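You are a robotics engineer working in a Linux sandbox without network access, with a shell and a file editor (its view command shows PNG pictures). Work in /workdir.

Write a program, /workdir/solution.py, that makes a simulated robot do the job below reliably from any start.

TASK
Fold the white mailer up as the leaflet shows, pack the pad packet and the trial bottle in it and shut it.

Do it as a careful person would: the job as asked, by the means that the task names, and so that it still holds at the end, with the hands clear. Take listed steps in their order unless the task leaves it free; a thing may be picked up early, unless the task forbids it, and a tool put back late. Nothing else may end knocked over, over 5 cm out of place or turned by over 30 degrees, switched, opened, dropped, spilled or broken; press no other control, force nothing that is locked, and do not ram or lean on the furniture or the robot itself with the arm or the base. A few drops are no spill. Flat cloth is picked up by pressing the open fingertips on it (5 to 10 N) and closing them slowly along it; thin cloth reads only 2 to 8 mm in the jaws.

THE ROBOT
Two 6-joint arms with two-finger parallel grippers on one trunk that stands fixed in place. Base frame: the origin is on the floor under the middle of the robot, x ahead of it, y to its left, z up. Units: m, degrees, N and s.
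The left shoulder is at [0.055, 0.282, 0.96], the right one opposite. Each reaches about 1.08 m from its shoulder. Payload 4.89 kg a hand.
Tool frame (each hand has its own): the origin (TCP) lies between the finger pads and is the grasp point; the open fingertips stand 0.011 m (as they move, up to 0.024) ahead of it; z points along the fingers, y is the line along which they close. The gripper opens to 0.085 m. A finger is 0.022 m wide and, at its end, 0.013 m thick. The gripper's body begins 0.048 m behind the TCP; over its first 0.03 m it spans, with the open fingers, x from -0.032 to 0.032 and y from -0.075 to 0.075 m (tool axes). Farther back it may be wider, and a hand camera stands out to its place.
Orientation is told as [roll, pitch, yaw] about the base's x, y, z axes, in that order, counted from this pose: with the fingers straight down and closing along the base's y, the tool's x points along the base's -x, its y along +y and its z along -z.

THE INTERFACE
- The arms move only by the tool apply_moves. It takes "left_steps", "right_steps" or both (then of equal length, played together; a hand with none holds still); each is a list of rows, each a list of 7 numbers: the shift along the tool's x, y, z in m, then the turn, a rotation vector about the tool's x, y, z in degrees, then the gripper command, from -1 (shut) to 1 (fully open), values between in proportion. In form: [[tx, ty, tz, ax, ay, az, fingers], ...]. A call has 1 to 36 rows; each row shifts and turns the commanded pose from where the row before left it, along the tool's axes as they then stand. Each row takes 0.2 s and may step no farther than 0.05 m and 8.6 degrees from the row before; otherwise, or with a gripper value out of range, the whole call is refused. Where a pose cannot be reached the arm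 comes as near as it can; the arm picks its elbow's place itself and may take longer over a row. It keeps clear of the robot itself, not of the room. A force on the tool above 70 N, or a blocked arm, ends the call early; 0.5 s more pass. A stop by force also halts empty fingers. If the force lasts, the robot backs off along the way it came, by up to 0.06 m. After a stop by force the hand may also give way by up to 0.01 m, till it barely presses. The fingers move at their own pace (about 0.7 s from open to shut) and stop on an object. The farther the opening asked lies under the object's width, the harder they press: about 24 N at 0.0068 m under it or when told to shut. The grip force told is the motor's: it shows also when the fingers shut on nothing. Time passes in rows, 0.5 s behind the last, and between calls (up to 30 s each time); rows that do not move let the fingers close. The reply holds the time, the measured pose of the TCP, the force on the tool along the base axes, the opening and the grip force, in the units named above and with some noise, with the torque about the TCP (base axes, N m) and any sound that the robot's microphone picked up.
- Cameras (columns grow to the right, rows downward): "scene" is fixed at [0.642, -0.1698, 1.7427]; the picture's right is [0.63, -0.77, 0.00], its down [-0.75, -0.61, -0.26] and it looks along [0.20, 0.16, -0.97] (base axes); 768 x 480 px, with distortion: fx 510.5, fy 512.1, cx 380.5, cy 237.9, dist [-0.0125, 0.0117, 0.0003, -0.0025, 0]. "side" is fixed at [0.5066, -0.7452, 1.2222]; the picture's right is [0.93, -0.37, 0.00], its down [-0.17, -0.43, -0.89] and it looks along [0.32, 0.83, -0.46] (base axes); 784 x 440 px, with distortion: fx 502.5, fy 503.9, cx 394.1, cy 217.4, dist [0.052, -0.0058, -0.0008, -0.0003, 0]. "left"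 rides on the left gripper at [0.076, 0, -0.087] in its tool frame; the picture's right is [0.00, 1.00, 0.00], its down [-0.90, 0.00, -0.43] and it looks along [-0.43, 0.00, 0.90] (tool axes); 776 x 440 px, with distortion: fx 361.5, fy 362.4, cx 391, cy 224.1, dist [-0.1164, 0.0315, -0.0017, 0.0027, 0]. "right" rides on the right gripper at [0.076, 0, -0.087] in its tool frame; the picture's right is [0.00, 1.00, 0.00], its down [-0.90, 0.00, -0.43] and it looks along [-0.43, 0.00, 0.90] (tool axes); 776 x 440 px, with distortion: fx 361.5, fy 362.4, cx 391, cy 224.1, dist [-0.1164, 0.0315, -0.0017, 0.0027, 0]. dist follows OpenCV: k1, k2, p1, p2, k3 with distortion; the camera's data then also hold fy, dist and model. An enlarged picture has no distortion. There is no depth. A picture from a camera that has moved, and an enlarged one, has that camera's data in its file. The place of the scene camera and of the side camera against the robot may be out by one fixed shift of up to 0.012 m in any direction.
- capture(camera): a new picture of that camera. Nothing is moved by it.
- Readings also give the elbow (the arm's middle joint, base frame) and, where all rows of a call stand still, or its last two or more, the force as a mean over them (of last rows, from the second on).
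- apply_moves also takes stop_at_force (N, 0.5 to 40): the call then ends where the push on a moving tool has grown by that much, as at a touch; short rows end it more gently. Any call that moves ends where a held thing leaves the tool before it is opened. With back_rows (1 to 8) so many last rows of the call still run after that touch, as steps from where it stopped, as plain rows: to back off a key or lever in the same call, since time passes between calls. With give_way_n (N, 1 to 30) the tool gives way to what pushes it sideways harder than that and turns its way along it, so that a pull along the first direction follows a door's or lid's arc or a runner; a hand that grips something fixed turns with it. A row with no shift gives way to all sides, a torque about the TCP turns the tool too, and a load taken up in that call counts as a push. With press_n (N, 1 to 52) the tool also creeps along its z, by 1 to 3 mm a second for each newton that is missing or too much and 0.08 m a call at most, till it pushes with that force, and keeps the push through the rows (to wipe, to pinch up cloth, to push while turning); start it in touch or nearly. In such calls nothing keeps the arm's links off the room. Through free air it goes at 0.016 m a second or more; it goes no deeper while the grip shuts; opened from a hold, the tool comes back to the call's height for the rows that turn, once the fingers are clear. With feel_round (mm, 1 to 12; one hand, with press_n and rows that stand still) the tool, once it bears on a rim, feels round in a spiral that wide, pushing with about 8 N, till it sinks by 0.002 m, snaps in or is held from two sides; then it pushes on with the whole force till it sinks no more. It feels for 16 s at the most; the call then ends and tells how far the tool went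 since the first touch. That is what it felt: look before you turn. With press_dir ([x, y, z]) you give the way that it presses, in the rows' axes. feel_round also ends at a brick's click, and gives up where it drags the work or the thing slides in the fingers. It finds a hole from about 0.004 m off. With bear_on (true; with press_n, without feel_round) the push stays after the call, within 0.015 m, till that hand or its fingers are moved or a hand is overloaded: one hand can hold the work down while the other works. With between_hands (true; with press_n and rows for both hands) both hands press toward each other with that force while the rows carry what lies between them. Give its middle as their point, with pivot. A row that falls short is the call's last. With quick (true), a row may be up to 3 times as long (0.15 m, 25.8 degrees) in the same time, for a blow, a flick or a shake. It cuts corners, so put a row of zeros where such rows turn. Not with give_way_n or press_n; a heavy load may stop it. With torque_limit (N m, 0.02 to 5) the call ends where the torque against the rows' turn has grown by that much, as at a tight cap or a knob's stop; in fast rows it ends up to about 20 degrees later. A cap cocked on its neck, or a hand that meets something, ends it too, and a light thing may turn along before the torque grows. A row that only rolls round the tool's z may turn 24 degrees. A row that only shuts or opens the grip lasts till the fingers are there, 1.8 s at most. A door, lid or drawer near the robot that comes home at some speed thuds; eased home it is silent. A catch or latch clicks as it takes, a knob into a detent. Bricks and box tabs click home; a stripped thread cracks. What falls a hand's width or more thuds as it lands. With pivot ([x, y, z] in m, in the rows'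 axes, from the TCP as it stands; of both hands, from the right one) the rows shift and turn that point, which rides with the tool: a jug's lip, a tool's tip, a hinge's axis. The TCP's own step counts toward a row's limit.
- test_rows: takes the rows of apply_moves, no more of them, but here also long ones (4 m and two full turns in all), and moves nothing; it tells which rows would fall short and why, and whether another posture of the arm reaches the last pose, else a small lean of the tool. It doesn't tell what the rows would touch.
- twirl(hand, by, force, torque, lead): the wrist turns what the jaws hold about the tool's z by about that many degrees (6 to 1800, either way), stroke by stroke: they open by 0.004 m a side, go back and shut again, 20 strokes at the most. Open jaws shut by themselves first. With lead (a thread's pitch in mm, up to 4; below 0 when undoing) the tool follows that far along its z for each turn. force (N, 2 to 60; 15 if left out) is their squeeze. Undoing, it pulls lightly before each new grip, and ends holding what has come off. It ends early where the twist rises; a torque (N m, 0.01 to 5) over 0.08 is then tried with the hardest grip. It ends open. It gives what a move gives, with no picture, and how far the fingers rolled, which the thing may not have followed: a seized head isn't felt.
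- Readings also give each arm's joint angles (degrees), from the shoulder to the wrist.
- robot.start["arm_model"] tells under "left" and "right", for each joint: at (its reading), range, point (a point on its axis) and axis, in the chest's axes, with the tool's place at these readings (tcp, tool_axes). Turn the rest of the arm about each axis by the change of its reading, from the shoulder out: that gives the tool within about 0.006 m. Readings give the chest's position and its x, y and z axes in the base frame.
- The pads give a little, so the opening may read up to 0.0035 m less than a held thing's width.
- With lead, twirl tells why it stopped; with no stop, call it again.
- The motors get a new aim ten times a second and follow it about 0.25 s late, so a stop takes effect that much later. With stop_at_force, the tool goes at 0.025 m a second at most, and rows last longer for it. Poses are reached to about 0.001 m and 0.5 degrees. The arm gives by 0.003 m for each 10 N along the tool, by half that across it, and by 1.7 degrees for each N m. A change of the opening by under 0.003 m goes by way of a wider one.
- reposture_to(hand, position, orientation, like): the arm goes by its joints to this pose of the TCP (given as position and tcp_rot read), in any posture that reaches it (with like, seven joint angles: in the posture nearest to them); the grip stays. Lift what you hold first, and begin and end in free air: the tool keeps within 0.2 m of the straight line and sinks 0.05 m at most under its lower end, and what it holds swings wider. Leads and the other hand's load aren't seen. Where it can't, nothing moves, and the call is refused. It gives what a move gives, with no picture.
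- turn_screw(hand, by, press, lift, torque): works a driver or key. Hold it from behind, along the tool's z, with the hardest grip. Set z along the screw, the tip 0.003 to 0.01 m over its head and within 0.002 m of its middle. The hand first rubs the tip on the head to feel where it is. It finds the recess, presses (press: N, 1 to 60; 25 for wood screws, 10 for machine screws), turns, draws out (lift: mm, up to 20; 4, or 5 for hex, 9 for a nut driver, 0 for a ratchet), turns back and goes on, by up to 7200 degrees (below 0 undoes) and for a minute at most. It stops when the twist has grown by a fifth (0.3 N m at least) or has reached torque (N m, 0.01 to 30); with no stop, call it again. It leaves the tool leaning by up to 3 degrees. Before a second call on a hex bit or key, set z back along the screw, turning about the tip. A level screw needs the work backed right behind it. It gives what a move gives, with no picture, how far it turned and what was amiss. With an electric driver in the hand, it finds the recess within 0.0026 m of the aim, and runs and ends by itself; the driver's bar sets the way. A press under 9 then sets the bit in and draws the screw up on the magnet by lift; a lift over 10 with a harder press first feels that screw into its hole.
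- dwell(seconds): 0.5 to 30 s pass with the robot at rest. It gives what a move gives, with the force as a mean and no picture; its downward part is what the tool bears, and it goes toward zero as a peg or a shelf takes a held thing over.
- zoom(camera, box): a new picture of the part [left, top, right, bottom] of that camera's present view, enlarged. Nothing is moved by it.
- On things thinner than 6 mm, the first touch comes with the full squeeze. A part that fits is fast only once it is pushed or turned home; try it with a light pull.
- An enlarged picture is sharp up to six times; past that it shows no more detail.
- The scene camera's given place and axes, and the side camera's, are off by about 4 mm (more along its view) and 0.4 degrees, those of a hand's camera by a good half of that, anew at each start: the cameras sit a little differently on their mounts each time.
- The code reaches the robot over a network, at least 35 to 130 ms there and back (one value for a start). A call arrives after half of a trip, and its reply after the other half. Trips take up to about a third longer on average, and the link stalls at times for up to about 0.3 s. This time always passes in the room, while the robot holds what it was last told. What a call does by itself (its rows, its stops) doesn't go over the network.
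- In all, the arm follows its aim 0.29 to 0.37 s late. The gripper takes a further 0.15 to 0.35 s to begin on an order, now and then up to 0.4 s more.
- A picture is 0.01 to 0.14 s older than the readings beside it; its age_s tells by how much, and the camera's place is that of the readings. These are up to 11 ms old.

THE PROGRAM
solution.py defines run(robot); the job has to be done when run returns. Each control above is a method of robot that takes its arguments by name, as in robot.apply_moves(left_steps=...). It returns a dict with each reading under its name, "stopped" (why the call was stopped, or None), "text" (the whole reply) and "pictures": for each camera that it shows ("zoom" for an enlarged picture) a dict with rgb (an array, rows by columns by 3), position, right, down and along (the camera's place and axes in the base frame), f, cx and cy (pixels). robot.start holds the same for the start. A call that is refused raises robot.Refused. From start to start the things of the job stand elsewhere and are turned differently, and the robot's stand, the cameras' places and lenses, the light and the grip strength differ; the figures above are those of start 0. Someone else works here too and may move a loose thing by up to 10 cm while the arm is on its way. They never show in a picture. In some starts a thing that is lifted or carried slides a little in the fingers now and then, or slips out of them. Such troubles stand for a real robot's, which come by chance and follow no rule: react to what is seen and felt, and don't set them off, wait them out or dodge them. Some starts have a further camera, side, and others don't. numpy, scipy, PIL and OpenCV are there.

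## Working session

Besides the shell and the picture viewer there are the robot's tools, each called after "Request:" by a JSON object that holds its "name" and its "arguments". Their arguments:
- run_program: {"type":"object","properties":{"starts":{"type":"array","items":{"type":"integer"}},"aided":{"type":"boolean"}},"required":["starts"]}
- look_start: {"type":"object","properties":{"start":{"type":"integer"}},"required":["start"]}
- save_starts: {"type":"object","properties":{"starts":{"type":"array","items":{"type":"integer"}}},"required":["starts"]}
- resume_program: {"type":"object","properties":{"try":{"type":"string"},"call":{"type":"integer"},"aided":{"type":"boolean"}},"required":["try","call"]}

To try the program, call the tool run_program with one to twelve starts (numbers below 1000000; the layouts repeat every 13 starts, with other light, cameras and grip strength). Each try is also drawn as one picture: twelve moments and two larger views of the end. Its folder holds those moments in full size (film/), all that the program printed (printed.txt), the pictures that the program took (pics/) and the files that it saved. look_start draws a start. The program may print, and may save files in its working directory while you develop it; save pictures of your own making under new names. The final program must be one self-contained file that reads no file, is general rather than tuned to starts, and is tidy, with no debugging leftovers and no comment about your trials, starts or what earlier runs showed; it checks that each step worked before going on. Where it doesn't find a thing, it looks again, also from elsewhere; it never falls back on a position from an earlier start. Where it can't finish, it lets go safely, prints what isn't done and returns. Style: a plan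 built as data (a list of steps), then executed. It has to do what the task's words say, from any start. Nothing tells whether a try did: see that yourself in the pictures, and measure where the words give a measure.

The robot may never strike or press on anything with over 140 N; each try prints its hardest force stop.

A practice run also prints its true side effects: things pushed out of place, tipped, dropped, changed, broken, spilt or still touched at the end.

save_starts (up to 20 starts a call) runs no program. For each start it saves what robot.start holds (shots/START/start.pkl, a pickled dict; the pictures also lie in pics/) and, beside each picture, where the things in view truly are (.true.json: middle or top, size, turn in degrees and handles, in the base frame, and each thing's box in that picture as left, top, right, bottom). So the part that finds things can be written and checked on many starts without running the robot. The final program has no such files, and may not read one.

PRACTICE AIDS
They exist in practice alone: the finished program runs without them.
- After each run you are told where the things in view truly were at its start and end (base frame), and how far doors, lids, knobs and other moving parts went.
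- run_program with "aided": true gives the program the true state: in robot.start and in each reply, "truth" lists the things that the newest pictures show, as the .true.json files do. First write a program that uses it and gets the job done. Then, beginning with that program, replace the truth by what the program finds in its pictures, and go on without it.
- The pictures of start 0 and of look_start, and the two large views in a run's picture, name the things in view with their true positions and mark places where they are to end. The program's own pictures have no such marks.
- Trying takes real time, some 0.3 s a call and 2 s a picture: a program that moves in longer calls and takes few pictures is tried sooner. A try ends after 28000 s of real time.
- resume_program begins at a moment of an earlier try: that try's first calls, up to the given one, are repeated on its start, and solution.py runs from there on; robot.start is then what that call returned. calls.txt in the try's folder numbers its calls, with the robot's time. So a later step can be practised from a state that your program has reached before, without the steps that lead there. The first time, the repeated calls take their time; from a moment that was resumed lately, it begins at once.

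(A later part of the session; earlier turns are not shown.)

```bash
cd /workdir; sed -n 1,330p src/f_job.py
```

```text
# ---------------------------------------------------------------- the job

PLACE_SPREAD = {"x": 12, "y": 12, "yaw": 4}
MOUNT_SPREAD = {(camera, i): (shift if i < 3 else tilt) for i in range(6)
                for camera, shift, tilt in (("scene", 8, 0.4), ("left", 3, 0.25), ("right", 3, 0.25))}
GRIP_HEIGHT, GRIP_OFFSET = 10.5, 14
TIPPED = 16


def require(condition, complaint):
    if not condition:
        raise Trouble(complaint)


class Job:
    """The steps of the job. The state holds what is known of the mailer and the cameras."""

    def __init__(self, robot):
        self.arms = Arms(robot)
        self.state = {"x": 0, "y": 0, "z": TABLE_GUESS, "yaw": 0}
        self.bench = None
        self.holder = None
        self.goods = {}
        self.packed = {}

    @property
    def box(self):
        return frame_of(self.state)

    # Looking

    def overview(self, x=480):
        """Draw both hands back out of the scene camera's view, and take pictures."""
        room = Frame(x, 0, self.state["z"], -90)
        self.arms.together({hand: [self.aloft(hand), room.pose((s * 420, 0, 320), width=FULL_OPENING)]
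                            for hand, s in SIDE.items()})
        return self.arms.capture("scene", *SIDE)

    def aloft(self, hand, pose=None):
        """A pose (else the hand's own) lifted above all that stands on the table, and kept in reach."""
        pose = pose or self.arms.aim[hand]
        out = from_shoulder(hand, pose.point)
        pose = pose.moved(-unit(out) * max(0, np.linalg.norm(out) - 835))
        return pose.raised(max(0, self.state["z"] + 255 - pose.point[2]))

    def locate(self, pictures, spread, yaws):
        """Update the mailer's place from pictures, searching all over them if it may have moved.
        Once it has walls, some are in shade, and less of its outline shows."""
        sure, enough = (0.3, 0.3) if self.holder else (0.5, 0.4) if self.state.get("front wall") else (0.75, 0.6)
        fits = [fit_mailer(pictures, self.state, spread)]
        for picture in pictures:
            if fits[-1][1] < sure:
                guess = search_mailer(picture, self.state, yaws)
                fits.append(fit_mailer(pictures, guess, spread, (16, 12, 8, 5, 2.5, 1.5)))
        state, fit = max(fits, key=lambda result: result[1])
        if fit >= enough:
            self.state = state
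        return fit >= enough

    def look(self, *hands, hinges=()):
        """Find the mailer anew with the scene camera and these hands' cameras; gives the pictures."""
        spread = {**PLACE_SPREAD, **{name: 8 for name in hinges}}
        if self.holder:
            self.follow_pinch()
            spread.update({"x": 0.2, "yaw": 1})
        for v in (0, -70):
            self.arms.together({hand: [watch_pose(self.box if self.state.get("front wall") else self.bench, hand, v)]
                                for hand in hands})
            pictures = self.arms.capture("scene", *hands)
            if self.locate(pictures, spread, self.state["yaw"] + span(-60, 60, 3)):
                return pictures
        raise Trouble("the mailer is not seen in the shape it should have")

    def follow_pinch(self):
        """Bring the mailer's place in line with the hand that holds its front wall."""
        pinch = self.arms.measured(self.holder)
        shift = self.box.way(0, self.box.local(pinch.point + pinch.axes[:, 2] * fingertip_lead(0))[1] + HALF_DEPTH, 0)
        self.state["x"] += shift[0]
        self.state["y"] += shift[1]

    def survey(self):
        """Find the blank and the table's edge."""
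        for x in (480, 600):
            pictures = self.overview(x)
            if self.locate(pictures, {**PLACE_SPREAD, **MOUNT_SPREAD, "z": 10}, span(-180, 177, 3)):
                if self.find_bench(pictures):
                    return
        raise Trouble("the blank or the table's edge is not seen")

    def find_bench(self, pictures):
        """Set the frame in which the blank is to lie, with its front wall out over the table's edge."""
        edge = find_edge(pictures, self.state)
        if edge:
            self.bench = Frame(edge[0] + WORK_DEPTH, 0, self.state["z"], edge[1] - 90)
        return bool(edge)

    def calibrate(self):
        """Feel the table's height, then fit the cameras' mounting errors to several views of the blank."""
        arms = self.arms
        self.look(*SIDE)
        spots = [spot for spot in self.box.point(pressing_spots()) if self.bench.local(spot)[1] > 50 - WORK_DEPTH]
        spot = min(spots, key=lambda spot: reach_of("left", spot))
        touch = self.bench.pose(self.bench.local(spot), camera=outward("left"))
        arms.move("left", touch.raised(60), touch.raised(12))
        arms.move("left", *[touch.raised(12)] * 12, press_n=4)
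        require(arms.force("left")[2] > 2, "the table is not felt under the blank")
        self.state["z"] += (arms.measured("left").point - touch.point)[2] - CARD
        views = [lambda hand: self.bench.pose((SIDE[hand] * 160, 20, 130), width=FULL_OPENING),
                 lambda hand: watch_pose(self.bench, hand, 60),
                 lambda hand: self.bench.pose((SIDE[hand] * 330, -80, 320), width=FULL_OPENING)]
        arms.move("left", touch.raised(130))
        sights = []
        for view in views:
            arms.together({hand: [view(hand)] for hand in SIDE})
            sights.append(arms.capture(*SIDE))
        pictures = arms.capture("scene") + sum(sights, [])
        self.state = {key: value for key, value in self.state.items() if key not in MOUNT_SPREAD}
        require(self.locate(pictures, {**PLACE_SPREAD, **MOUNT_SPREAD}, span(-180, 177, 3)), "the blank is lost")
        require(self.find_bench(sights[1]) or self.find_bench(pictures), "the table's edge is lost")

    # The things to be packed

    def find(self, name):
        """Look for a thing on the table, from other places too if need be; gives the last pictures."""
        for x in (None, 480, 600):
            pictures = self.overview(x) if x else self.arms.capture("scene")
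            for picture in pictures:
                seen = find_goods(picture, self.state)
                if name in seen:
                    self.goods[name] = seen[name]
                    return pictures
        raise Trouble(f"the {name} is not seen")

    def hand_for(self, name):
        return "left" if self.goods[name].origin[1] > self.box.origin[1] else "right"

    def grasp_way(self, name):
        """The fingers' direction for a grasp: straight down, or leaning out where that is too far."""
        out = from_shoulder(self.hand_for(name), self.goods[name].origin)
        lean = np.clip((np.linalg.norm(out) - 880) / 4.5, 0, 30)
        return sin(lean) * unit(out) - cos(lean) * UP

    def pick(self, name):
        """Grasp a thing across its middle and lift it; gives the hand and the pose it grasped in."""
        arms = self.arms
        for _ in range(5):
            hand, thing = self.hand_for(name), self.goods[name]
            grasp = self.grasp_pose(name)
            arms.move(hand, self.aloft(hand), self.aloft(hand, grasp).opened(FULL_OPENING),
                      grasp.raised(60).opened(FULL_OPENING))
            seen = find_goods(arms.capture(hand)[0], self.state)
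            if name not in seen:
                self.overview()
                self.find(name)
                continue
            self.goods[name] = seen[name]
            if np.linalg.norm(seen[name].origin - thing.origin) > 20:
                continue
            grasp = self.grasp_pose(name)
            arms.move(hand, grasp.raised(25).opened(FULL_OPENING))
            if not arms.move(hand, grasp.opened(FULL_OPENING), step=8, stop_at_force=8):
                arms.grip(hand, 0)
                arms.move(hand, grasp.raised(25).opened(0))
                if self.holds(hand, name):
                    return hand, grasp
                self.lower(hand, grasp)
                arms.grip(hand, FULL_OPENING)
        raise Trouble(f"the {name} is not grasped")

    def grasp_pose(self, name):
        """Across a thing, toward the end that will lie at the front: that keeps the hand off the lid."""
        thing = self.goods[name]
        camera = min((1, 0, 0), (-1, 0, 0), key=lambda end: thing.way(*end)[0])
        tip = UP * GRIP_HEIGHT + vec(*camera) * GRIP_OFFSET
        return thing.pose(tip, self.grasp_way(name) @ thing.axes, camera, GOODS[name][1])

    def holds(self, hand, name):
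        return abs(self.arms.width(hand) - GOODS[name][1]) < 5

    def lower(self, hand, pose):
        """Lower a held thing to the pose or until it touches; gives how far above the pose it ends."""
        self.arms.move(hand, pose.raised(-1).opened(0), step=5, stop_at_force=5)
        return self.arms.measured(hand).point[2] - pose.point[2]

    def release(self, hand, name):
        self.arms.grip(hand, GOODS[name][1] + 6)
        self.arms.move(hand, self.arms.aim[hand].raised(110), step=25)

    def in_the_way(self, name):
        place = self.goods[name].origin
        return (abs(self.bench.local(place)[0]) < 340 or self.grasp_way(name)[2] > -1
                or np.linalg.norm(place - self.box.point(BALANCE_POINT)) < 320)

    def put_aside(self, name):
        """Move a thing to a free spot at the side if it is in the way of the blank or hard to reach."""
        for _ in range(3):
            pictures = self.overview()
            self.find(name)
            if not self.in_the_way(name):
                return
            spot = self.free_spot(name, pictures)
            hand, grasp = self.pick(name)
            thing = self.goods[name]
            spot = Frame(*spot, thing.yaw + wrap(2 * (self.bench.yaw + 90 - thing.yaw)) / 2)
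            pose = Pose(spot.point(thing.local(grasp.point)), spot.axes @ thing.axes.T @ grasp.axes, 0)
            self.arms.move(hand, grasp.raised(35).opened(0), pose.raised(35), step=30)
            self.lower(hand, pose)
            self.release(hand, name)
        raise Trouble(f"the {name} is still in the way")

    def free_spot(self, name, pictures):
        """The nearest spot of bare table on the thing's side that is out of the way and easy to reach."""
        hand, place = self.hand_for(name), self.goods[name].origin
        bare = np.max([picture.from_above(picture.brown, self.state["z"], self.state) for picture in pictures], 0)
        cv2.circle(bare, tuple(int(i) for i in (place[:2] - MAP_CORNER)[::-1] / MAP_CELL), 70 // MAP_CELL, 1, -1)
        room = cv2.distanceTransform((cv2.medianBlur(bare, 5) > 0.5).astype(np.uint8), cv2.DIST_L2, 5) * MAP_CELL
        spots = [self.bench.point((SIDE[hand] * u, v, 0)) for u in range(380, 520, 20) for v in range(40, 260, 20)]
        spots = [spot for spot in spots if room[tuple(((spot[:2] - MAP_CORNER) / MAP_CELL).astype(int))] > 75
                 and reach_of(hand, spot) < 860 and np.linalg.norm(spot - self.box.point(BALANCE_POINT)) > 345]
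        require(spots, f"there is no free spot for the {name}")
        return min(spots, key=lambda spot: np.linalg.norm(spot - place))

    def pack(self, name):
        """Lay a thing lengthwise from front to back in its half of the open box."""
        arms, width = self.arms, GOODS[name][1]
        for _ in range(5):
            self.overview()
            self.look(hinges=["back wall"])
            self.find(name)
            if self.grasp_way(name)[2] > -1:
                self.put_aside(name)
            hand, grasp = self.pick(name)
            s = -sum(self.packed.values()) or SIDE[hand]
            tip = (s * (61 - width / 2), 3 - GRIP_OFFSET, CARD + GRIP_HEIGHT + width / 2 * sin(9))

            def over_box(height, aside=0):
                pose = self.box.pose(tip, (s * sin(9), 0, -cos(9)), width=width).opened(0)
                return pose.moved(self.box.way(SIDE[hand] * aside, 0, height))

            arms.move(hand, grasp.raised(30).opened(0), over_box(30, 220), step=30)
            self.look(OTHER[hand], hinges=["back wall"])
            if self.holds(hand, name):
                arms.move(hand, over_box(72, 190), over_box(72), step=30)
                inside = self.lower(hand, over_box(0)) < GOODS_HEIGHT + 5
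                if inside and self.holds(hand, name):
                    self.release(hand, name)
                    arms.move(hand, over_box(130, 190).opened(width))
                    self.packed[name] = s
                    return
                arms.move(hand, over_box(72), over_box(72, 190), step=30)
            if self.holds(hand, name):
                arms.move(hand, grasp.raised(30).opened(0), step=30)
                self.lower(hand, grasp)
                self.release(hand, name)
        raise Trouble(f"the {name} does not go into the box")

    # The blank

    def align(self):
        """Drag the blank until it lies square, with its front wall out over the table's edge."""
        arms, bench = self.arms, self.bench
        for _ in range(12):
            self.look(*SIDE)
            u, v, _ = bench.local(self.box.origin)
            if abs(u) < 25 and abs(v) < 6 and abs(wrap(self.box.yaw - bench.yaw)) < 2.5:
                return
            paths = plan_drag(self.box, bench, [thing.origin for thing in self.goods.values()])
            require(paths, "the blank lies where it can't be dragged")
            line = paths[1] - paths[0]
            poses = {hand: [bench.pose((tip.real, tip.imag, -4), camera=vec(way.real, way.imag, 0) * SIDE[hand])
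                            for tip, way in zip(path, line)] for hand, path in zip(SIDE, paths)}
            arms.together({hand: [poses[hand][0].raised(60), poses[hand][0].raised(10)] for hand in SIDE})
            arms.together({hand: poses[hand][:1] for hand in SIDE}, step=4)
            arms.together(poses, step=30)
            arms.together({hand: [poses[hand][-1].raised(60)] for hand in SIDE})
        raise Trouble("the blank does not come to lie square")

    def pinch_front_wall(self):
        """The right hand takes the flat front wall where it sticks out over the edge."""
        arms = self.arms
        for _ in range(3):
            self.align()
            pinch = front_wall_pose(self.box, "right", elevation=20).opened(56)
            ready = pinch.moved(self.box.way(0, -60, 0))
            arms.move("right", ready.raised(100), ready)
            arms.move("right", pinch, step=20)
            if 0.8 < arms.grip("right", 0) < 4:
                return
            arms.grip("right", 56)
            arms.move("right", ready, ready.raised(100))
        raise Trouble("the front wall is not grasped")

    def raise_walls(self):
        """Roll the base over onto the pinned lid and back. That creases the back wall, which then
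        stands by itself, and leaves the front wall upright in the right hand."""
        arms, box = self.arms, self.box
        pin = box.pose((-62, 195, 3), (0.6, 0.12, -1), outward("left"), offset=(6, 0, -5))
        arms.move("left", pin.raised(60), pin.raised(8))
        arms.move("left", pin, step=4)
        over = [front_wall_pose(box, "right", roll, min(88, 20 + 0.75 * roll)) for roll in span(0, 135, 5.5)]
        arms.move("right", *over[:21])
        arms.move("left", pin.raised(30), pin.moved(box.way(-220, -40, 85)))
        arms.move("right", *over[21:], *[front_wall_pose(box, "right", roll, 88) for roll in span(135, 147, 2)])
        arms.wait(30)
        arms.move("right", *[front_wall_pose(box, "right", roll, np.interp(roll, (0, 70, 120), (90, 50, 88)))
                             for roll in span(147, 0, 5)])
        self.rest_box("right")
        self.holder = "right"
        self.state.update({"front wall": 90, "back wall": 68})
        self.look("left", hinges=["back wall"])
        require(self.state["back wall"] > 50, "the back wall does not stand")

    def rest_box(self, hand):
        """Set the height of the hand on the front wall so that the base lies level, without being pressed."""
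        arms = self.arms
        for _ in range(8):
            arms.wait(0.5)
            excess = arms.force(hand)[2] - 2
            if abs(excess) < 1:
                break
            arms.move(hand, arms.aim[hand].raised(np.clip(excess / STIFFNESS, -1, 4)))
        arms.move(hand, arms.aim[hand].raised(1.5))
        self.check_pinch(hand)

    def check_pinch(self, hand):
        require(0.8 < self.arms.width(hand) < 4, "the front wall has slipped out of the fingers")

    def stays_folded(self, hand, folded, sprung):
        """Look whether hinges stand as folded rather than as sprung back."""
        self.state.update(folded)
```

```bash
cd /workdir; sed -n '331,$p' src/f_job.py
```

```text
        pictures = self.look(hand, hinges=["back wall"])
        return paper_share(pictures, self.state, sprung) < 0.5

    def fold_back_ear(self, hand):
        """Sweep the ear far round, so that it springs back to square."""
        arms, s = self.arms, SIDE[hand]
        for _ in range(2):
            box = self.box
            behind = back_ear_pose(box, hand, 0).moved(box.way(0, 28, 0))
            beside = behind.moved(box.way(s * 40, 0, 0))
            arms.move(hand, beside.moved(box.way(s * 50, -40, 160)), beside.raised(100), beside, behind)
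            arms.move(hand, *[back_ear_pose(box, hand, angle) for angle in span(0, 163, 10)], step=15)
            arms.move(hand, *[back_ear_pose(box, hand, angle) for angle in span(163, 70, 12)],
                      back_ear_pose(box, hand, 70).backed(60), step=20)
            arms.move(hand, standing_lid_pose(box, hand, 100, 185))
            if self.stays_folded(hand, {f"{hand} back ear": 84, "back wall": 80}, {f"{hand} back ear": 10}):
                return
        raise Trouble(f"the {hand} back ear does not stay folded")

    def fold_front_ear(self, hand):
        """Sweep the ear far round, so that it springs back to square."""
        arms = self.arms
        for _ in range(2):
            box = self.box
            arms.move(hand, front_ear_pose(box, hand, -20).raised(110),
                      *[front_ear_pose(box, hand, angle) for angle in span(-20, 163, 12)])
            arms.move(hand, *[front_ear_pose(box, hand, angle) for angle in span(163, 110, 12)],
                      front_ear_pose(box, hand, 110).raised(90), step=20)
            arms.move(hand, arms.aim[hand].moved(box.way(SIDE[hand] * 110, 0, 40)))
            if self.stays_folded(hand, {f"{hand} front ear": 85}, {f"{hand} front ear": 10}):
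                return
        raise Trouble(f"the {hand} front ear does not stay folded")

    def slide_box(self, hand, depth):
        """The hand that holds the front wall slides the box until its middle is that far from the edge."""
        shift = self.bench.way(0, depth - WORK_DEPTH - self.bench.local(self.box.origin)[1], 0)
        self.arms.move(hand, self.arms.aim[hand].moved(shift), step=6)
        self.check_pinch(hand)
        self.follow_pinch()

    def fold_side(self, hand):
        """Fold and lock a side wall. The box is tipped forward over the table's edge meanwhile: the lid's
        weight then keeps the back wall upright, and the back ear low enough to fit under the wall's top."""
        arms, holder = self.arms, OTHER[hand]
        self.look(hand, hinges=["back wall"])
        edge, level = self.bench.point((0, -WORK_DEPTH, 0)), arms.aim[holder]
        tipping = [turn(self.bench.way(1, 0, 0), angle) for angle in span(0, TIPPED, 2)]
        arms.move(holder, *[level.swung(edge, rotation) for rotation in tipping])
        box = self.box.swung(edge, tipping[-1])
        self.nudge_lid(box, hand)
        self.raise_side(box, hand)
        locked = self.lock_side(box, hand)
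        arms.move(holder, *[level.swung(edge, rotation) for rotation in tipping[::-1]])
        require(locked, f"the {hand} side wall's tabs did not click home")
        walls = [f"{hand} {name}" for name in ("outer wall", "wall top", "inner wall", "front ear", "back ear")]
        require(self.stays_folded(hand, dict.fromkeys(walls, 90), dict(zip(walls, (50, 30, 40)))),
                f"the {hand} side wall has sprung open")

    def nudge_lid(self, box, hand):
        """Push the standing lid forward, against the friction in the back wall's crease."""
        def finger(angle, u):
            return standing_lid_pose(box, hand, angle, u)

        self.arms.move(hand, finger(90, 200), finger(60, 185), finger(60, 120))
        self.arms.move(hand, finger(97, 120), step=15)
        self.arms.move(hand, finger(70, 120), finger(70, 200), step=20)

    def raise_side(self, box, hand):
        """Lift a side panel from under its corner, and catch it upright between the open fingers."""
        arms = self.arms

        def finger(*values):
            return inner_finger_pose(box, hand, *values)

        under = finger(245, -24, 48, 0, -47, 0.45)
        arms.move(hand, under.raised(150), under.raised(45))
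        require(not arms.move(hand, under, step=6, stop_at_force=8), "the table's edge is in the way")
        arms.move(hand, finger(202, -24, 48, 0, -47, 0.45), step=20)
        arms.move(hand, finger(200, -10, 48, 0, -46, 0.45), finger(198, 16, 48, 0, -43, 0.3),
                  finger(194, 38, 48, 0, -28, 0.1), finger(182, 58, 45, 0), step=8)
        arms.move(hand, *[finger(178 - 0.6 * w, 62 + 0.55 * w, 45 + w / 5.6, w) for w in span(0, 56, 7)], step=12)
        arms.move(hand, finger(115, 103, 55, 56), finger(85, 104, 55, 56),
                  outer_finger_pose(box, hand, 50, 55, 56), step=8)

    def lock_side(self, box, hand):
        """Fold the inner wall down over the ears, close the fingers on the double wall and drag it down.
        Tell whether its tabs clicked home."""
        arms = self.arms
        for values in ((56, 80, 48), (56, 63, 30), (58, 50, 12), (62, 42, 0)):
            arms.move(hand, astride_pose(box, hand, *values), step=5, bend=5)
        arms.move(hand, outer_finger_pose(box, hand, 42, 0, 30), outer_finger_pose(box, hand, 13, 0, 30), step=8)
        arms.heard = ""
        squeeze = outer_finger_pose(box, hand, 13, 0, RIDGE).opened(3)
        arms.move(hand, *[outer_finger_pose(box, hand, 13, 0, w) for w in (24, 20, 16, 13, 10)], *[squeeze] * 3)
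        squeeze = squeeze.moved(box.way(arms.force(hand) @ box.way(1, 0, 0) / STIFFNESS, 0, 0))
        arms.move(hand, squeeze, squeeze.backed(-16), squeeze.backed(-9), step=2)
        self.let_go(hand)
        return "click" in arms.heard

    def hand_over(self, giver):
        """The other hand takes over the front wall."""
        arms, taker = self.arms, OTHER[giver]
        pinch = front_wall_pose(self.box, taker, u=48).opened(30)
        arms.move(taker, pinch.backed(90).moved(self.box.way(SIDE[taker] * 80, 0, 40)), pinch.backed(70))
        arms.move(taker, pinch, step=20)
        arms.grip(taker, 0)
        self.check_pinch(taker)
        self.let_go(giver)
        self.holder = taker
        self.look(giver, hinges=["back wall"])

    def let_go(self, hand):
        """Open a pinch on a wall and draw the hand up and out to the side."""
        arms = self.arms
        arms.grip(hand, 30)
        if hand == self.holder:
            self.holder = None
        arms.move(hand, arms.aim[hand].backed(30), step=10)
        require(np.linalg.norm(arms.force(hand)) < 4, "the fingers are caught in the box")
        clear = arms.aim[hand].backed(50)
        arms.move(hand, clear, clear.moved(self.box.way(SIDE[hand] * 120, 0, 60)))

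    # The lid

    def lid(self, angle=None):
        """The lid raised by that angle, or else standing in line with the back wall."""
        standing = 179 - self.state["back wall"]
        angle = standing if angle is None else angle
        return Lid(self.box, angle, np.interp(angle, (55, standing), (89, self.state["back wall"])))

    def take_lid(self):
        """While the left hand holds the box, the right one folds its wing flat and pinches it to the lid."""
        arms = self.arms
        self.look(*SIDE, hinges=["back wall"])
        box, lid = self.box, self.lid()
        hold = box.pose((-83, -22, 42), (0, sin(30), -cos(30)), width=RIDGE).opened(30)
        arms.move("left", hold.backed(60).moved(box.way(-100, -20, 70)), hold.backed(60))
        arms.move("left", hold, step=20)
        require(4 < arms.grip("left", 2) < 10, "the left side wall is not grasped")
        sweep = [lid.wing_pose("right", fold, 36, 62) for fold in (*span(-25, 115, 10), *span(115, 55, 12))]
        arms.move("right", sweep[0].backed(90))
        arms.move("right", *sweep, sweep[-1].backed(60), step=20)
        arms.move("right", lid.pinch_pose("right", 36, 125, 90, 6))
        arms.move("right", lid.pinch_pose("right", 36, 70, 62, 3), lid.pinch_pose("right", 36), step=10)
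        arms.move("right", *[lid.pinch_pose("right", width) for width in (30, 24, 18, 13, 9, 5.5)])
        require(3 < arms.grip("right", 0) < 8, "the lid and its right wing are not grasped")
        self.let_go("left")

    def lower_lid(self, first, last, left_pose):
        """The right hand lowers the lid while the left hand keeps its pose on it."""
        lids = [self.lid(angle) for angle in span(first, last, 3)]
        self.arms.together({"right": [lid.pinch_pose("right").opened(0) for lid in lids],
                            "left": [left_pose(lid) for lid in lids]})
        require(3 < self.arms.width("right") < 8, "the lid has slipped out of the fingers")

    def tuck_wings(self):
        """Hold the left wing folded in until the lowered lid has both wings inside the side walls."""
        arms, lid = self.arms, self.lid()
        sweep = [lid.wing_pose("left", fold) for fold in span(-25, 100, 10)]
        arms.move("left", sweep[0].backed(70))
        arms.move("left", *sweep, step=20)
        self.lower_lid(lid.angle, LID_HALFWAY, lambda lid: lid.wing_pose("left", 100))
        held = arms.aim["left"]
        arms.move("left", held.backed(7), held.backed(14), held.backed(20), held.backed(80))

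    def tuck_flap(self):
        """Hold the flap folded under until the lowered lid has it inside the front wall."""
        arms, lid = self.arms, self.lid(LID_HALFWAY)
        sweep = [lid.flap_pose("left", fold) for fold in span(-15, 120, 8)]
        arms.move("left", sweep[0].moved(self.box.way(-130, 0, 60)), sweep[0].raised(50))
        arms.move("left", *sweep, step=15)
        self.lower_lid(LID_HALFWAY, LID_AJAR, lambda lid: lid.flap_pose("left", 120))
        free = self.lid(LID_AJAR).flap_pose("left", 85)
        arms.move("left", free, free.raised(60), step=12)

    def press_lid(self):
        """The left hand takes the lid over from the right one and presses it down."""
        arms, lid = self.arms, self.lid(LID_AJAR)
        arms.move("left", lid.press_pose("left").raised(25))
        arms.move("left", lid.press_pose("left"), step=6)
        loose = lid.pinch_pose("right", 11, gap=1.5)
        arms.move("right", *[loose] * 3, loose.backed(50), step=6)
        arms.move("right", loose.backed(120))
        arms.move("left", *[self.lid(angle).press_pose("left") for angle in span(LID_AJAR, -3, 3)], stop_at_force=12)
        arms.move("left", arms.aim["left"].raised(100))
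        self.state.update({"lid": 95, "flap": 85, "left wing": 90, "right wing": 90})
        self.look(*SIDE, hinges=["back wall", "lid"])

    def square_up(self):
        """Press the front and the back wall toward each other, which seats the lid."""
        arms, box = self.arms, self.box

        def finger(hand, v):
            s = SIDE[hand]
            return box.pose((0, s * v, 52), (-s * 0.5, 0, -1), (0, s, 0))

        arms.together({hand: [finger(hand, 85).backed(170), finger(hand, 85).raised(70), finger(hand, 85)]
                       for hand in SIDE})
        arms.together({"left": [finger("left", 65.5)], "right": [finger("right", 72)]}, step=4)
        arms.move("right", finger("right", 62), step=2)
        arms.together({hand: [finger(hand, 85), finger(hand, 85).backed(200)] for hand in SIDE})
        self.state.update({"back wall": 90, "lid": 90, "flap": 90})
        self.look(*SIDE, hinges=["back wall", "lid"])

    def withdraw(self):
        self.overview()
```

```bash
cd /workdir; cat mont.py; cat steps.py; ls runs | tail -8
```

```text
import sys,glob,os
from PIL import Image,ImageDraw
# usage: mont.py [rundir|last] pattern cols width [from to]
run=sys.argv[1]
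if run.startswith('last'): run=sorted(glob.glob('/workdir/runs/*'),key=lambda p:int(os.path.basename(p).split('_')[0]))[-1-int(run[4:] or 0)]
elif run.isdigit(): run=glob.glob('/workdir/runs/%03d_*'%int(run))[0]
pat=sys.argv[2]; cols=int(sys.argv[3]); w=int(sys.argv[4])
fs=sorted(glob.glob(run+'/'+pat+'.png'))
if len(sys.argv)>5: fs=fs[int(sys.argv[5]):int(sys.argv[6]) if len(sys.argv)>6 else None]
if not fs: Image.new('RGB',(8,8)).save('/workdir/tmp/m.png'); sys.exit('no pictures')
ims=[Image.open(f).convert('RGB') for f in fs]
ims=[m.resize((w,int(m.height*w/m.width)),Image.LANCZOS) for m in ims]
h=max(m.height for m in ims)
W=Image.new('RGB',(w*cols,h*((len(ims)+cols-1)//cols)))
for i,m in enumerate(ims):
    ImageDraw.Draw(m).text((3,3),os.path.basename(fs[i])[:-4],fill=(255,255,0)); W.paste(m,((i%cols)*w,(i//cols)*h))
W.save('/workdir/tmp/m.png'); print(run,len(ims),W.size)
import sys,glob,re
for run in glob.glob('/workdir/runs/%03d_*'%int(sys.argv[1])):
    C=[l.split() for l in open(run+'/calls.txt') if 'dwell' in l]; out=[]
    for l in open(run+'/printed.txt'):
        m=re.match(r'== (\d+) .* t=([\d.]+)',l)
        if m: out.append('%s:%s'%(m[1],min(C,key=lambda c:abs(float(c[1])-float(m[2])))[0]))
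    print(run.split('/')[-1],*out)
048_start0
049_start0
050_start0
051_start0
052_start0
053_start0
054_start10
054_start4
```

```bash
cd /workdir; for d in runs/054*; do echo "#### $d"; cat $d/printed.txt | cut -c1-260; done; cat tmp/ov.py
```

```text
#### runs/054_start10
== 0 find the blank and the table's edge  call 1 t=1.2 real=1 drift [-0.2  0.2  0. ] [0.1 0.1 0.1] w 85.3 85.3
   fit #5 q=0.00 [  0.   0. 740.   0.] {} err [-854.   95.  -80.] tilt 0 | 
   fit #5 q=0.77 [853.4 -95.6 743.3  80.3] {} err [-0.7  0.5  0.3] tilt 0 | 
== 1 calibrate the cameras  call 6 t=9.2 real=17 drift [-0.   1.3 -0.1] [ 0.9  0.6 -0.6] w 85.3 85.3
   fit #10 q=0.84 [853.  -94.7 743.3  80.2] {} err [0.2 1.  0.2] tilt 0 | 
   fit #23 q=0.89 [853.9 -94.4 739.9  80.4] {} err [0.5 0.2 0.4] tilt 0 | 
== 2 put the pad packet out of the way  call 24 t=35.9 real=60 drift [-0.2 -0.  -0.3] [ 0.1 -0.4 -0.3] w 85.3 85.3
   saw scene pad packet [963.4 395.9] [-1.2  1.5] 0.8
   saw scene trial bottle [ 800.7 -430.9] [-0.8  0.9] 1.0
   saw left pad packet [964.4 396.1] [-0.9  0.5] 0.4
   stop 37 stopped in row 8 (left hand): the force on the tool changed by as much as was asked; the commanded pose now li
   saw scene pad packet [914.8 398.8] [-2.2 -1.2] 0.0
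   saw scene trial bottle [ 800.6 -430.9] [-0.6  0.9] 1.0
== 3 put the trial bottle out of the way  call 45 t=67.2 real=106 drift [ 1.6  0.4 -1.3] [ 0.1  0.6 -1.2] w 85.2 85.3
   saw scene pad packet [914.8 398.8] [-2.2 -1.2] 0.0
   saw scene trial bottle [ 800.6 -430.9] [-0.6  0.9] 1.0
== 4 lay the blank ready and grasp its front wall  call 51 t=70.4 real=114 drift [ 1.7  0.4 -1.5] [ 0.1  0.6 -1.2] w 85.2 85.3
   fit #55 q=0.85 [853.6 -94.5 739.9  80.3] {} err [0.4 0.5 0.3] tilt 0 | 
   fit #63 q=0.06 [ 850.9 -100.8  739.9   79. ] {} err [-27.3 -41.9  70. ] tilt 0 | 
   fit #63 q=0.91 [815.2 -66.4 739.9   9.2] {} err [ 0.2 -0.4  0.2] tilt 0 | 
   fit #71 q=0.03 [822.  -68.8 739.9   6.7] {} err [ 43.7 -31.1  36.7] tilt 0 | 
   fit #71 q=0.84 [774.3 -42.5 739.9 -30.2] {} err [-0.8  0.1 -0.2] tilt 0 | 
   fit #79 q=0.03 [779.1 -44.9 739.9 -27.7] {} err [ 43.9 -25.4  59.3] tilt 0 | 
   fit #79 q=0.91 [752.1  -2.7 739.9 -87. ] {} err [0.7 0.1 0. ] tilt 0 | 
   fit #87 q=0.91 [756.2  -0.  739.9 -89.4] {} err [ 0.  -0.8  0.6] tilt 0 | 
== 5 raise the front and back walls  call 91 t=130.5 real=229 drift [-0.4 -0.8 -0.8] [ 0.3 -0.9  1. ] w 84.6 1.9
   force 94 [2.7 0.5 7.2] [ 1.   1.2 14.5]
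   force 95 [ 0.1  0.4 -0.6] [ 2.4  1.6 13.8]
   force 98 [ 0.  -0.8 -0.1] [-0.7  2.1 14. ]
   fit #113 q=0.71 [755.2   1.1 739.9 -89.5] {'back wall': 64} err [-0.1 -0.8  0.5] tilt 1 | Bw=66 Fw=89
== 6 fold the left back ear in  call 114 t=200.2 real=385 drift [-0.2  0.2  0.3] [ 0.  -0.7 -0.2] w 85.1 1.9
   fit #121 q=0.71 [755.3   1.4 739.9 -89.4] {'back wall': 79} err [-0.4 -0.7  0.6] tilt 1 | Bw=80 Fw=89 LBe=84
   share 0.00 {'left back ear': 10}
== 7 fold the left front ear in  call 122 t=218.6 real=441 drift [0.3 1.2 1.6] [-0.1 -0.8 -0.1] w 85.2 1.9
   fit #128 q=0.60 [754.9 -23.1 739.9 -89.7] {'back wall': 76} err [ 1.1 -0.1  0.3] tilt 2 | Bw=77 Fw=89 LBe=83 LFe=79 Row=2
   share 0.00 {'left front ear': 10}
== 8 draw the box to the table's edge  call 129 t=236.6 real=485 drift [0.1 0.8 0.4] [ 0.  -1.3 -0.7] w 85.1 1.9
== 9 fold and lock the left side wall  call 131 t=240.3 real=492 drift [0.1 0.8 0.4] [-1.1 -1.5  0.2] w 85.1 1.9
   fit #134 q=0.48 [704.1 -22.6 739.9 -89.7] {'back wall': 76} err [1.6 0.1 0.3] tilt 2 | Bw=78 Fw=89 LBe=83 LFe=79 Row=2
   stop 148 stopped in row 3 (left hand): the held thing left the tool; the commanded pose is now the measured one
FAILED Trouble("the left side wall's tabs did not click home") [('fold_side', 'require(locked, f"the {hand} side wall\'s tabs did not click home")'), ('require', 'raise Trouble(complaint)')]
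Bw=86 Fw=88 LBe=83 LFe=90 Liw=93 Low=90 Lwt=86
#### runs/054_start4
== 0 find the blank and the table's edge  call 1 t=1.1 real=1 drift [-0.2  0.   0. ] [0.1 0.2 0. ] w 84.9 84.7
   fit #5 q=0.03 [  3.8   4.2 738.3   1.8] {} err [-748.1  -78.    93.8] tilt 0 | 
   fit #5 q=0.84 [746.5 105.5 743.  -91.7] {} err [ 0.6 -2.5  0.3] tilt 0 | 
== 1 calibrate the cameras  call 6 t=8.9 real=17 drift [ 0.9  0.  -0.5] [0.6 1.2 2.4] w 84.9 84.7
   fit #10 q=0.81 [747.  105.8 743.  -91.6] {} err [ 0.3 -2.   0.4] tilt 0 | 
   fit #23 q=0.86 [748.5 105.9 740.  -91.7] {} err [ 0.2 -0.5  0.3] tilt 0 | 
== 2 put the pad packet out of the way  call 24 t=34.8 real=60 drift [-0.6  0.3  0.7] [-1.3  0.4  2.7] w 85.2 84.7
   saw scene pad packet [913.8 351.9] [-2.2 -0.1] 1.0
   saw scene trial bottle [ 661.5 -227.8] [-0.   0.5] -0.6
   saw left pad packet [915.2 351. ] [-0.8 -1. ] 1.0
   stop 37 stopped in row 8 (left hand): the force on the tool changed by as much as was asked; the commanded pose now li
   saw scene pad packet [895.8 438.8] [-1.2 -1.2] 1.0
   saw scene trial bottle [ 661.6 -228.4] [0.5 0.5] -0.3
== 3 put the trial bottle out of the way  call 45 t=60.1 real=102 drift [-0.2  0.2 -0.9] [-1.3  2.5  3.5] w 85.1 84.7
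   saw scene pad packet [895.8 438.8] [-1.2 -1.2] 1.0
   saw scene trial bottle [ 661.5 -227.8] [-0.   0.6] -0.5
   saw right trial bottle [ 661.3 -227.1] [-0.7  0.5] -0.3
   stop 58 stopped in row 8 (right hand): the force on the tool changed by as much as was asked; the commanded pose now l
   saw scene pad packet [895.8 438.8] [-1.2 -1.2] 1.0
   saw scene trial bottle [ 701.7 -378.9] [1.7 0.1] 0.0
== 4 lay the blank ready and grasp its front wall  call 66 t=85.4 real=141 drift [-0.6 -0.6 -0.7] [-0.1 -0.2 -1.2] w 85.1 85.3
   fit #70 q=0.89 [748.2 105.8 740.  -91.7] {} err [ 0.2 -0.7  0.3] tilt 0 | 
   fit #78 q=0.13 [752.8 107.1 740.  -92.6] {} err [-84.1  64.    0.4] tilt 0 | 
   fit #78 q=0.91 [684.5  25.6 740.  -92.7] {} err [ 0.4 -0.5  0.3] tilt 0 | 
   fit #86 q=0.73 [657.6   1.3 740.  -89.7] {} err [-1.3  0.6 -0.7] tilt 0 | 
   fit #86 q=0.88 [656.9   0.2 740.  -89.4] {} err [-0.2 -0.1 -0.4] tilt 0 | 
== 5 raise the front and back walls  call 90 t=117.9 real=202 drift [-0.2 -1.5 -1.4] [-0.3 -1.5  1.2] w 85.2 1.9
   force 93 [ 2.1 -0.2  7.8] [ 2.8  2.6 19.1]
   force 94 [-0.9 -0.3 -0.5] [ 2.5  4.2 19. ]
   force 97 [-0.4 -0.3  0.6] [-0.9  0.2 20.2]
   fit #108 q=0.56 [655.7   0.3 740.  -89.2] {'back wall': 64} err [ 0.7 -0.3 -0.2] tilt 0 | Bw=65 Fw=90 lid=-2
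== 6 fold the left back ear in  call 109 t=183.3 real=347 drift [-1.9 -0.8  2.6] [ 0.3 -0.9 -0.6] w 84.8 1.9
   fit #116 q=0.52 [656.    0.8 740.  -89.2] {'back wall': 79} err [ 0.2  0.  -0.2] tilt 1 | Bw=80 Fw=89 LBe=84
   share 0.06 {'left back ear': 10}
== 7 fold the left front ear in  call 117 t=202.4 real=404 drift [-1.   1.4 -1.6] [ 0.2 -0.6  0.1] w 85.0 1.9
   fit #123 q=0.52 [656.    0.9 740.  -89.2] {'back wall': 79} err [ 0.1  0.  -0.2] tilt 1 | Bw=80 Fw=89 LBe=83 LFe=83
   share 0.00 {'left front ear': 10}
== 8 draw the box to the table's edge  call 124 t=218.7 real=453 drift [1.6 2.  0.4] [ 0.2 -0.6  0.1] w 85.4 1.9
== 9 fold and lock the left side wall  call 126 t=222.3 real=462 drift [1.6 2.  0.4] [ 0.2 -1.3 -0.6] w 85.4 1.9
   fit #129 q=0.60 [603.1   0.9 740.  -89.3] {'back wall': 80} err [ 0.1  0.1 -0.3] tilt 0 | Bw=80 Fw=90 LBe=83 LFe=83
   heard 146 click, click
   fit #153 q=0.38 [604.7  -0.4 740.  -89.4] {'back wall': 87} err [ 0.4 -0.3 -0.4] tilt 1 | Bw=87 Fw=89 LBe=83 LFe=90 Liw=92 Lwt=88
   share 0.55 {'left outer wall': 50, 'left wall top': 30, 'left inner wall': 40}
FAILED Trouble('the left side wall has sprung open') [('fold_side', 'require(self.stays_folded(hand, dict.fromkeys(walls, 90), dict(zip(wal'), ('require', 'raise Trouble(complaint)')]
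Bw=87 Fw=89 LBe=83 LFe=90 Liw=92 Lwt=88
import sys,glob,json,pickle,os
sys.path.insert(0,'/workdir')
from work import *
from PIL import Image
def pic(f):
    d=json.load(open(f[:-4]+'.json')); d['rgb']=np.array(Image.open(f).convert('RGB'))
    return Picture(f[:-4].split('_')[-1],d)
def draw(p,state,crop=True,k=2):
    idx,edges,normals,found=match_outline(p,state,1.5)
    px=p.project(rim_points(p,place_panels(state))[0],state)
    im=cv2.resize(p.data['rgb'],None,fx=k,fy=k,interpolation=cv2.INTER_CUBIC)
    miss=abs(((px[idx]-edges)*normals).sum(1))
    for q,f,m in zip(px[idx],found,miss):
        cv2.circle(im,tuple(np.int32(q*k+k/2)),2,(0,255,0) if f and m<1.5 else (0,0,255) if f else (255,0,0),-1)
    if crop:
        a=np.clip(px.min(0)-25,0,None).astype(int)*k; b=(px.max(0)+25).astype(int)*k; im=im[a[1]:b[1],a[0]:b[0]]
    return im
def laststate():
    f=sorted(glob.glob('/workdir/states2/*.pkl'),key=os.path.getmtime)[-1]; return pickle.load(open(f,'rb'))[2]['state']
def side_by_side(ims,h=600):
    Image.fromarray(np.hstack([cv2.resize(m,(int(m.shape[1]*h/m.shape[0]),h)) for m in ims])).save('/workdir/tmp/m.png')
```

```bash
cd /workdir; sed -n '135,165p' runs/054_start10/calls.txt | cut -c1-250; ls runs/054_start10 runs/054_start10/pics | head -80; echo; sed -n '140,156p' runs/054_start4/calls.txt | cut -c1-250
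```

```text
135 244.5 s apply_moves
136 247.6 s apply_moves
137 249.6 s apply_moves
138 252.0 s apply_moves
139 255.8 s apply_moves
140 258.4 s apply_moves
141 259.7 s apply_moves
142 263.5 s apply_moves
143 266.1 s apply_moves
144 269.2 s apply_moves
145 270.4 s apply_moves
146 272.6 s apply_moves
147 274.7 s apply_moves
148 277.2 s apply_moves
149 278.1 s apply_moves
150 279.9 s apply_moves
151 282.3 s apply_moves
152 285.6 s apply_moves
153 287.6 s apply_moves
154 289.2 s apply_moves
155 291.8 s apply_moves
156 294.4 s apply_moves
157 294.5 s capture
158 294.7 s capture
159 294.8 s capture
runs/054_start10:
calls.txt
film
film.png
pics
printed.txt
solution.py

runs/054_start10/pics:
000_left.json
000_left.png
000_right.json
000_right.png
000_scene.json
000_scene.png
000_side.json
000_side.png
003_scene.json
003_scene.png
004_left.json
004_left.png
005_right.json
005_right.png
009_scene.json
009_scene.png
010_left.json
010_left.png
011_right.json
011_right.png
017_left.json
017_left.png
018_right.json
018_right.png
021_left.json
021_left.png
022_right.json
022_right.png
024_left.json
024_left.png
025_right.json
025_right.png
026_scene.json
026_scene.png
030_scene.json
030_scene.png
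031_left.json
031_left.png
032_right.json
032_right.png
033_scene.json
033_scene.png
036_left.json
036_left.png
049_scene.json
049_scene.png
050_left.json
050_left.png
051_right.json
051_right.png
052_scene.json
052_scene.png
055_scene.json
055_scene.png
056_left.json
056_left.png
057_right.json
057_right.png
058_scene.json
058_scene.png
061_scene.json
061_scene.png
062_left.json
062_left.png
063_right.json
063_right.png
070_scene.json
070_scene.png
071_left.json
071_left.png
072_right.json

140 253.2 s apply_moves
141 255.0 s apply_moves
142 257.2 s apply_moves
143 258.6 s apply_moves
144 260.4 s apply_moves
145 263.6 s apply_moves
146 267.6 s apply_moves
147 270.0 s apply_moves
148 271.6 s apply_moves
149 273.3 s apply_moves
150 275.9 s apply_moves
151 279.1 s apply_moves
152 279.2 s capture
153 279.3 s capture
154 279.6 s capture
155 279.7 s capture
156 279.8 s capture
```

```bash
cd /workdir; python3 mont.py last1 'pics/*' 3 640 -9; nproc; free -g
```

```text
/workdir/runs/054_start10 9 (1920, 1200)
2
               total        used        free      shared  buff/cache   available
Mem:               3           0           3           0           0           3
Swap:              0           0           0
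```

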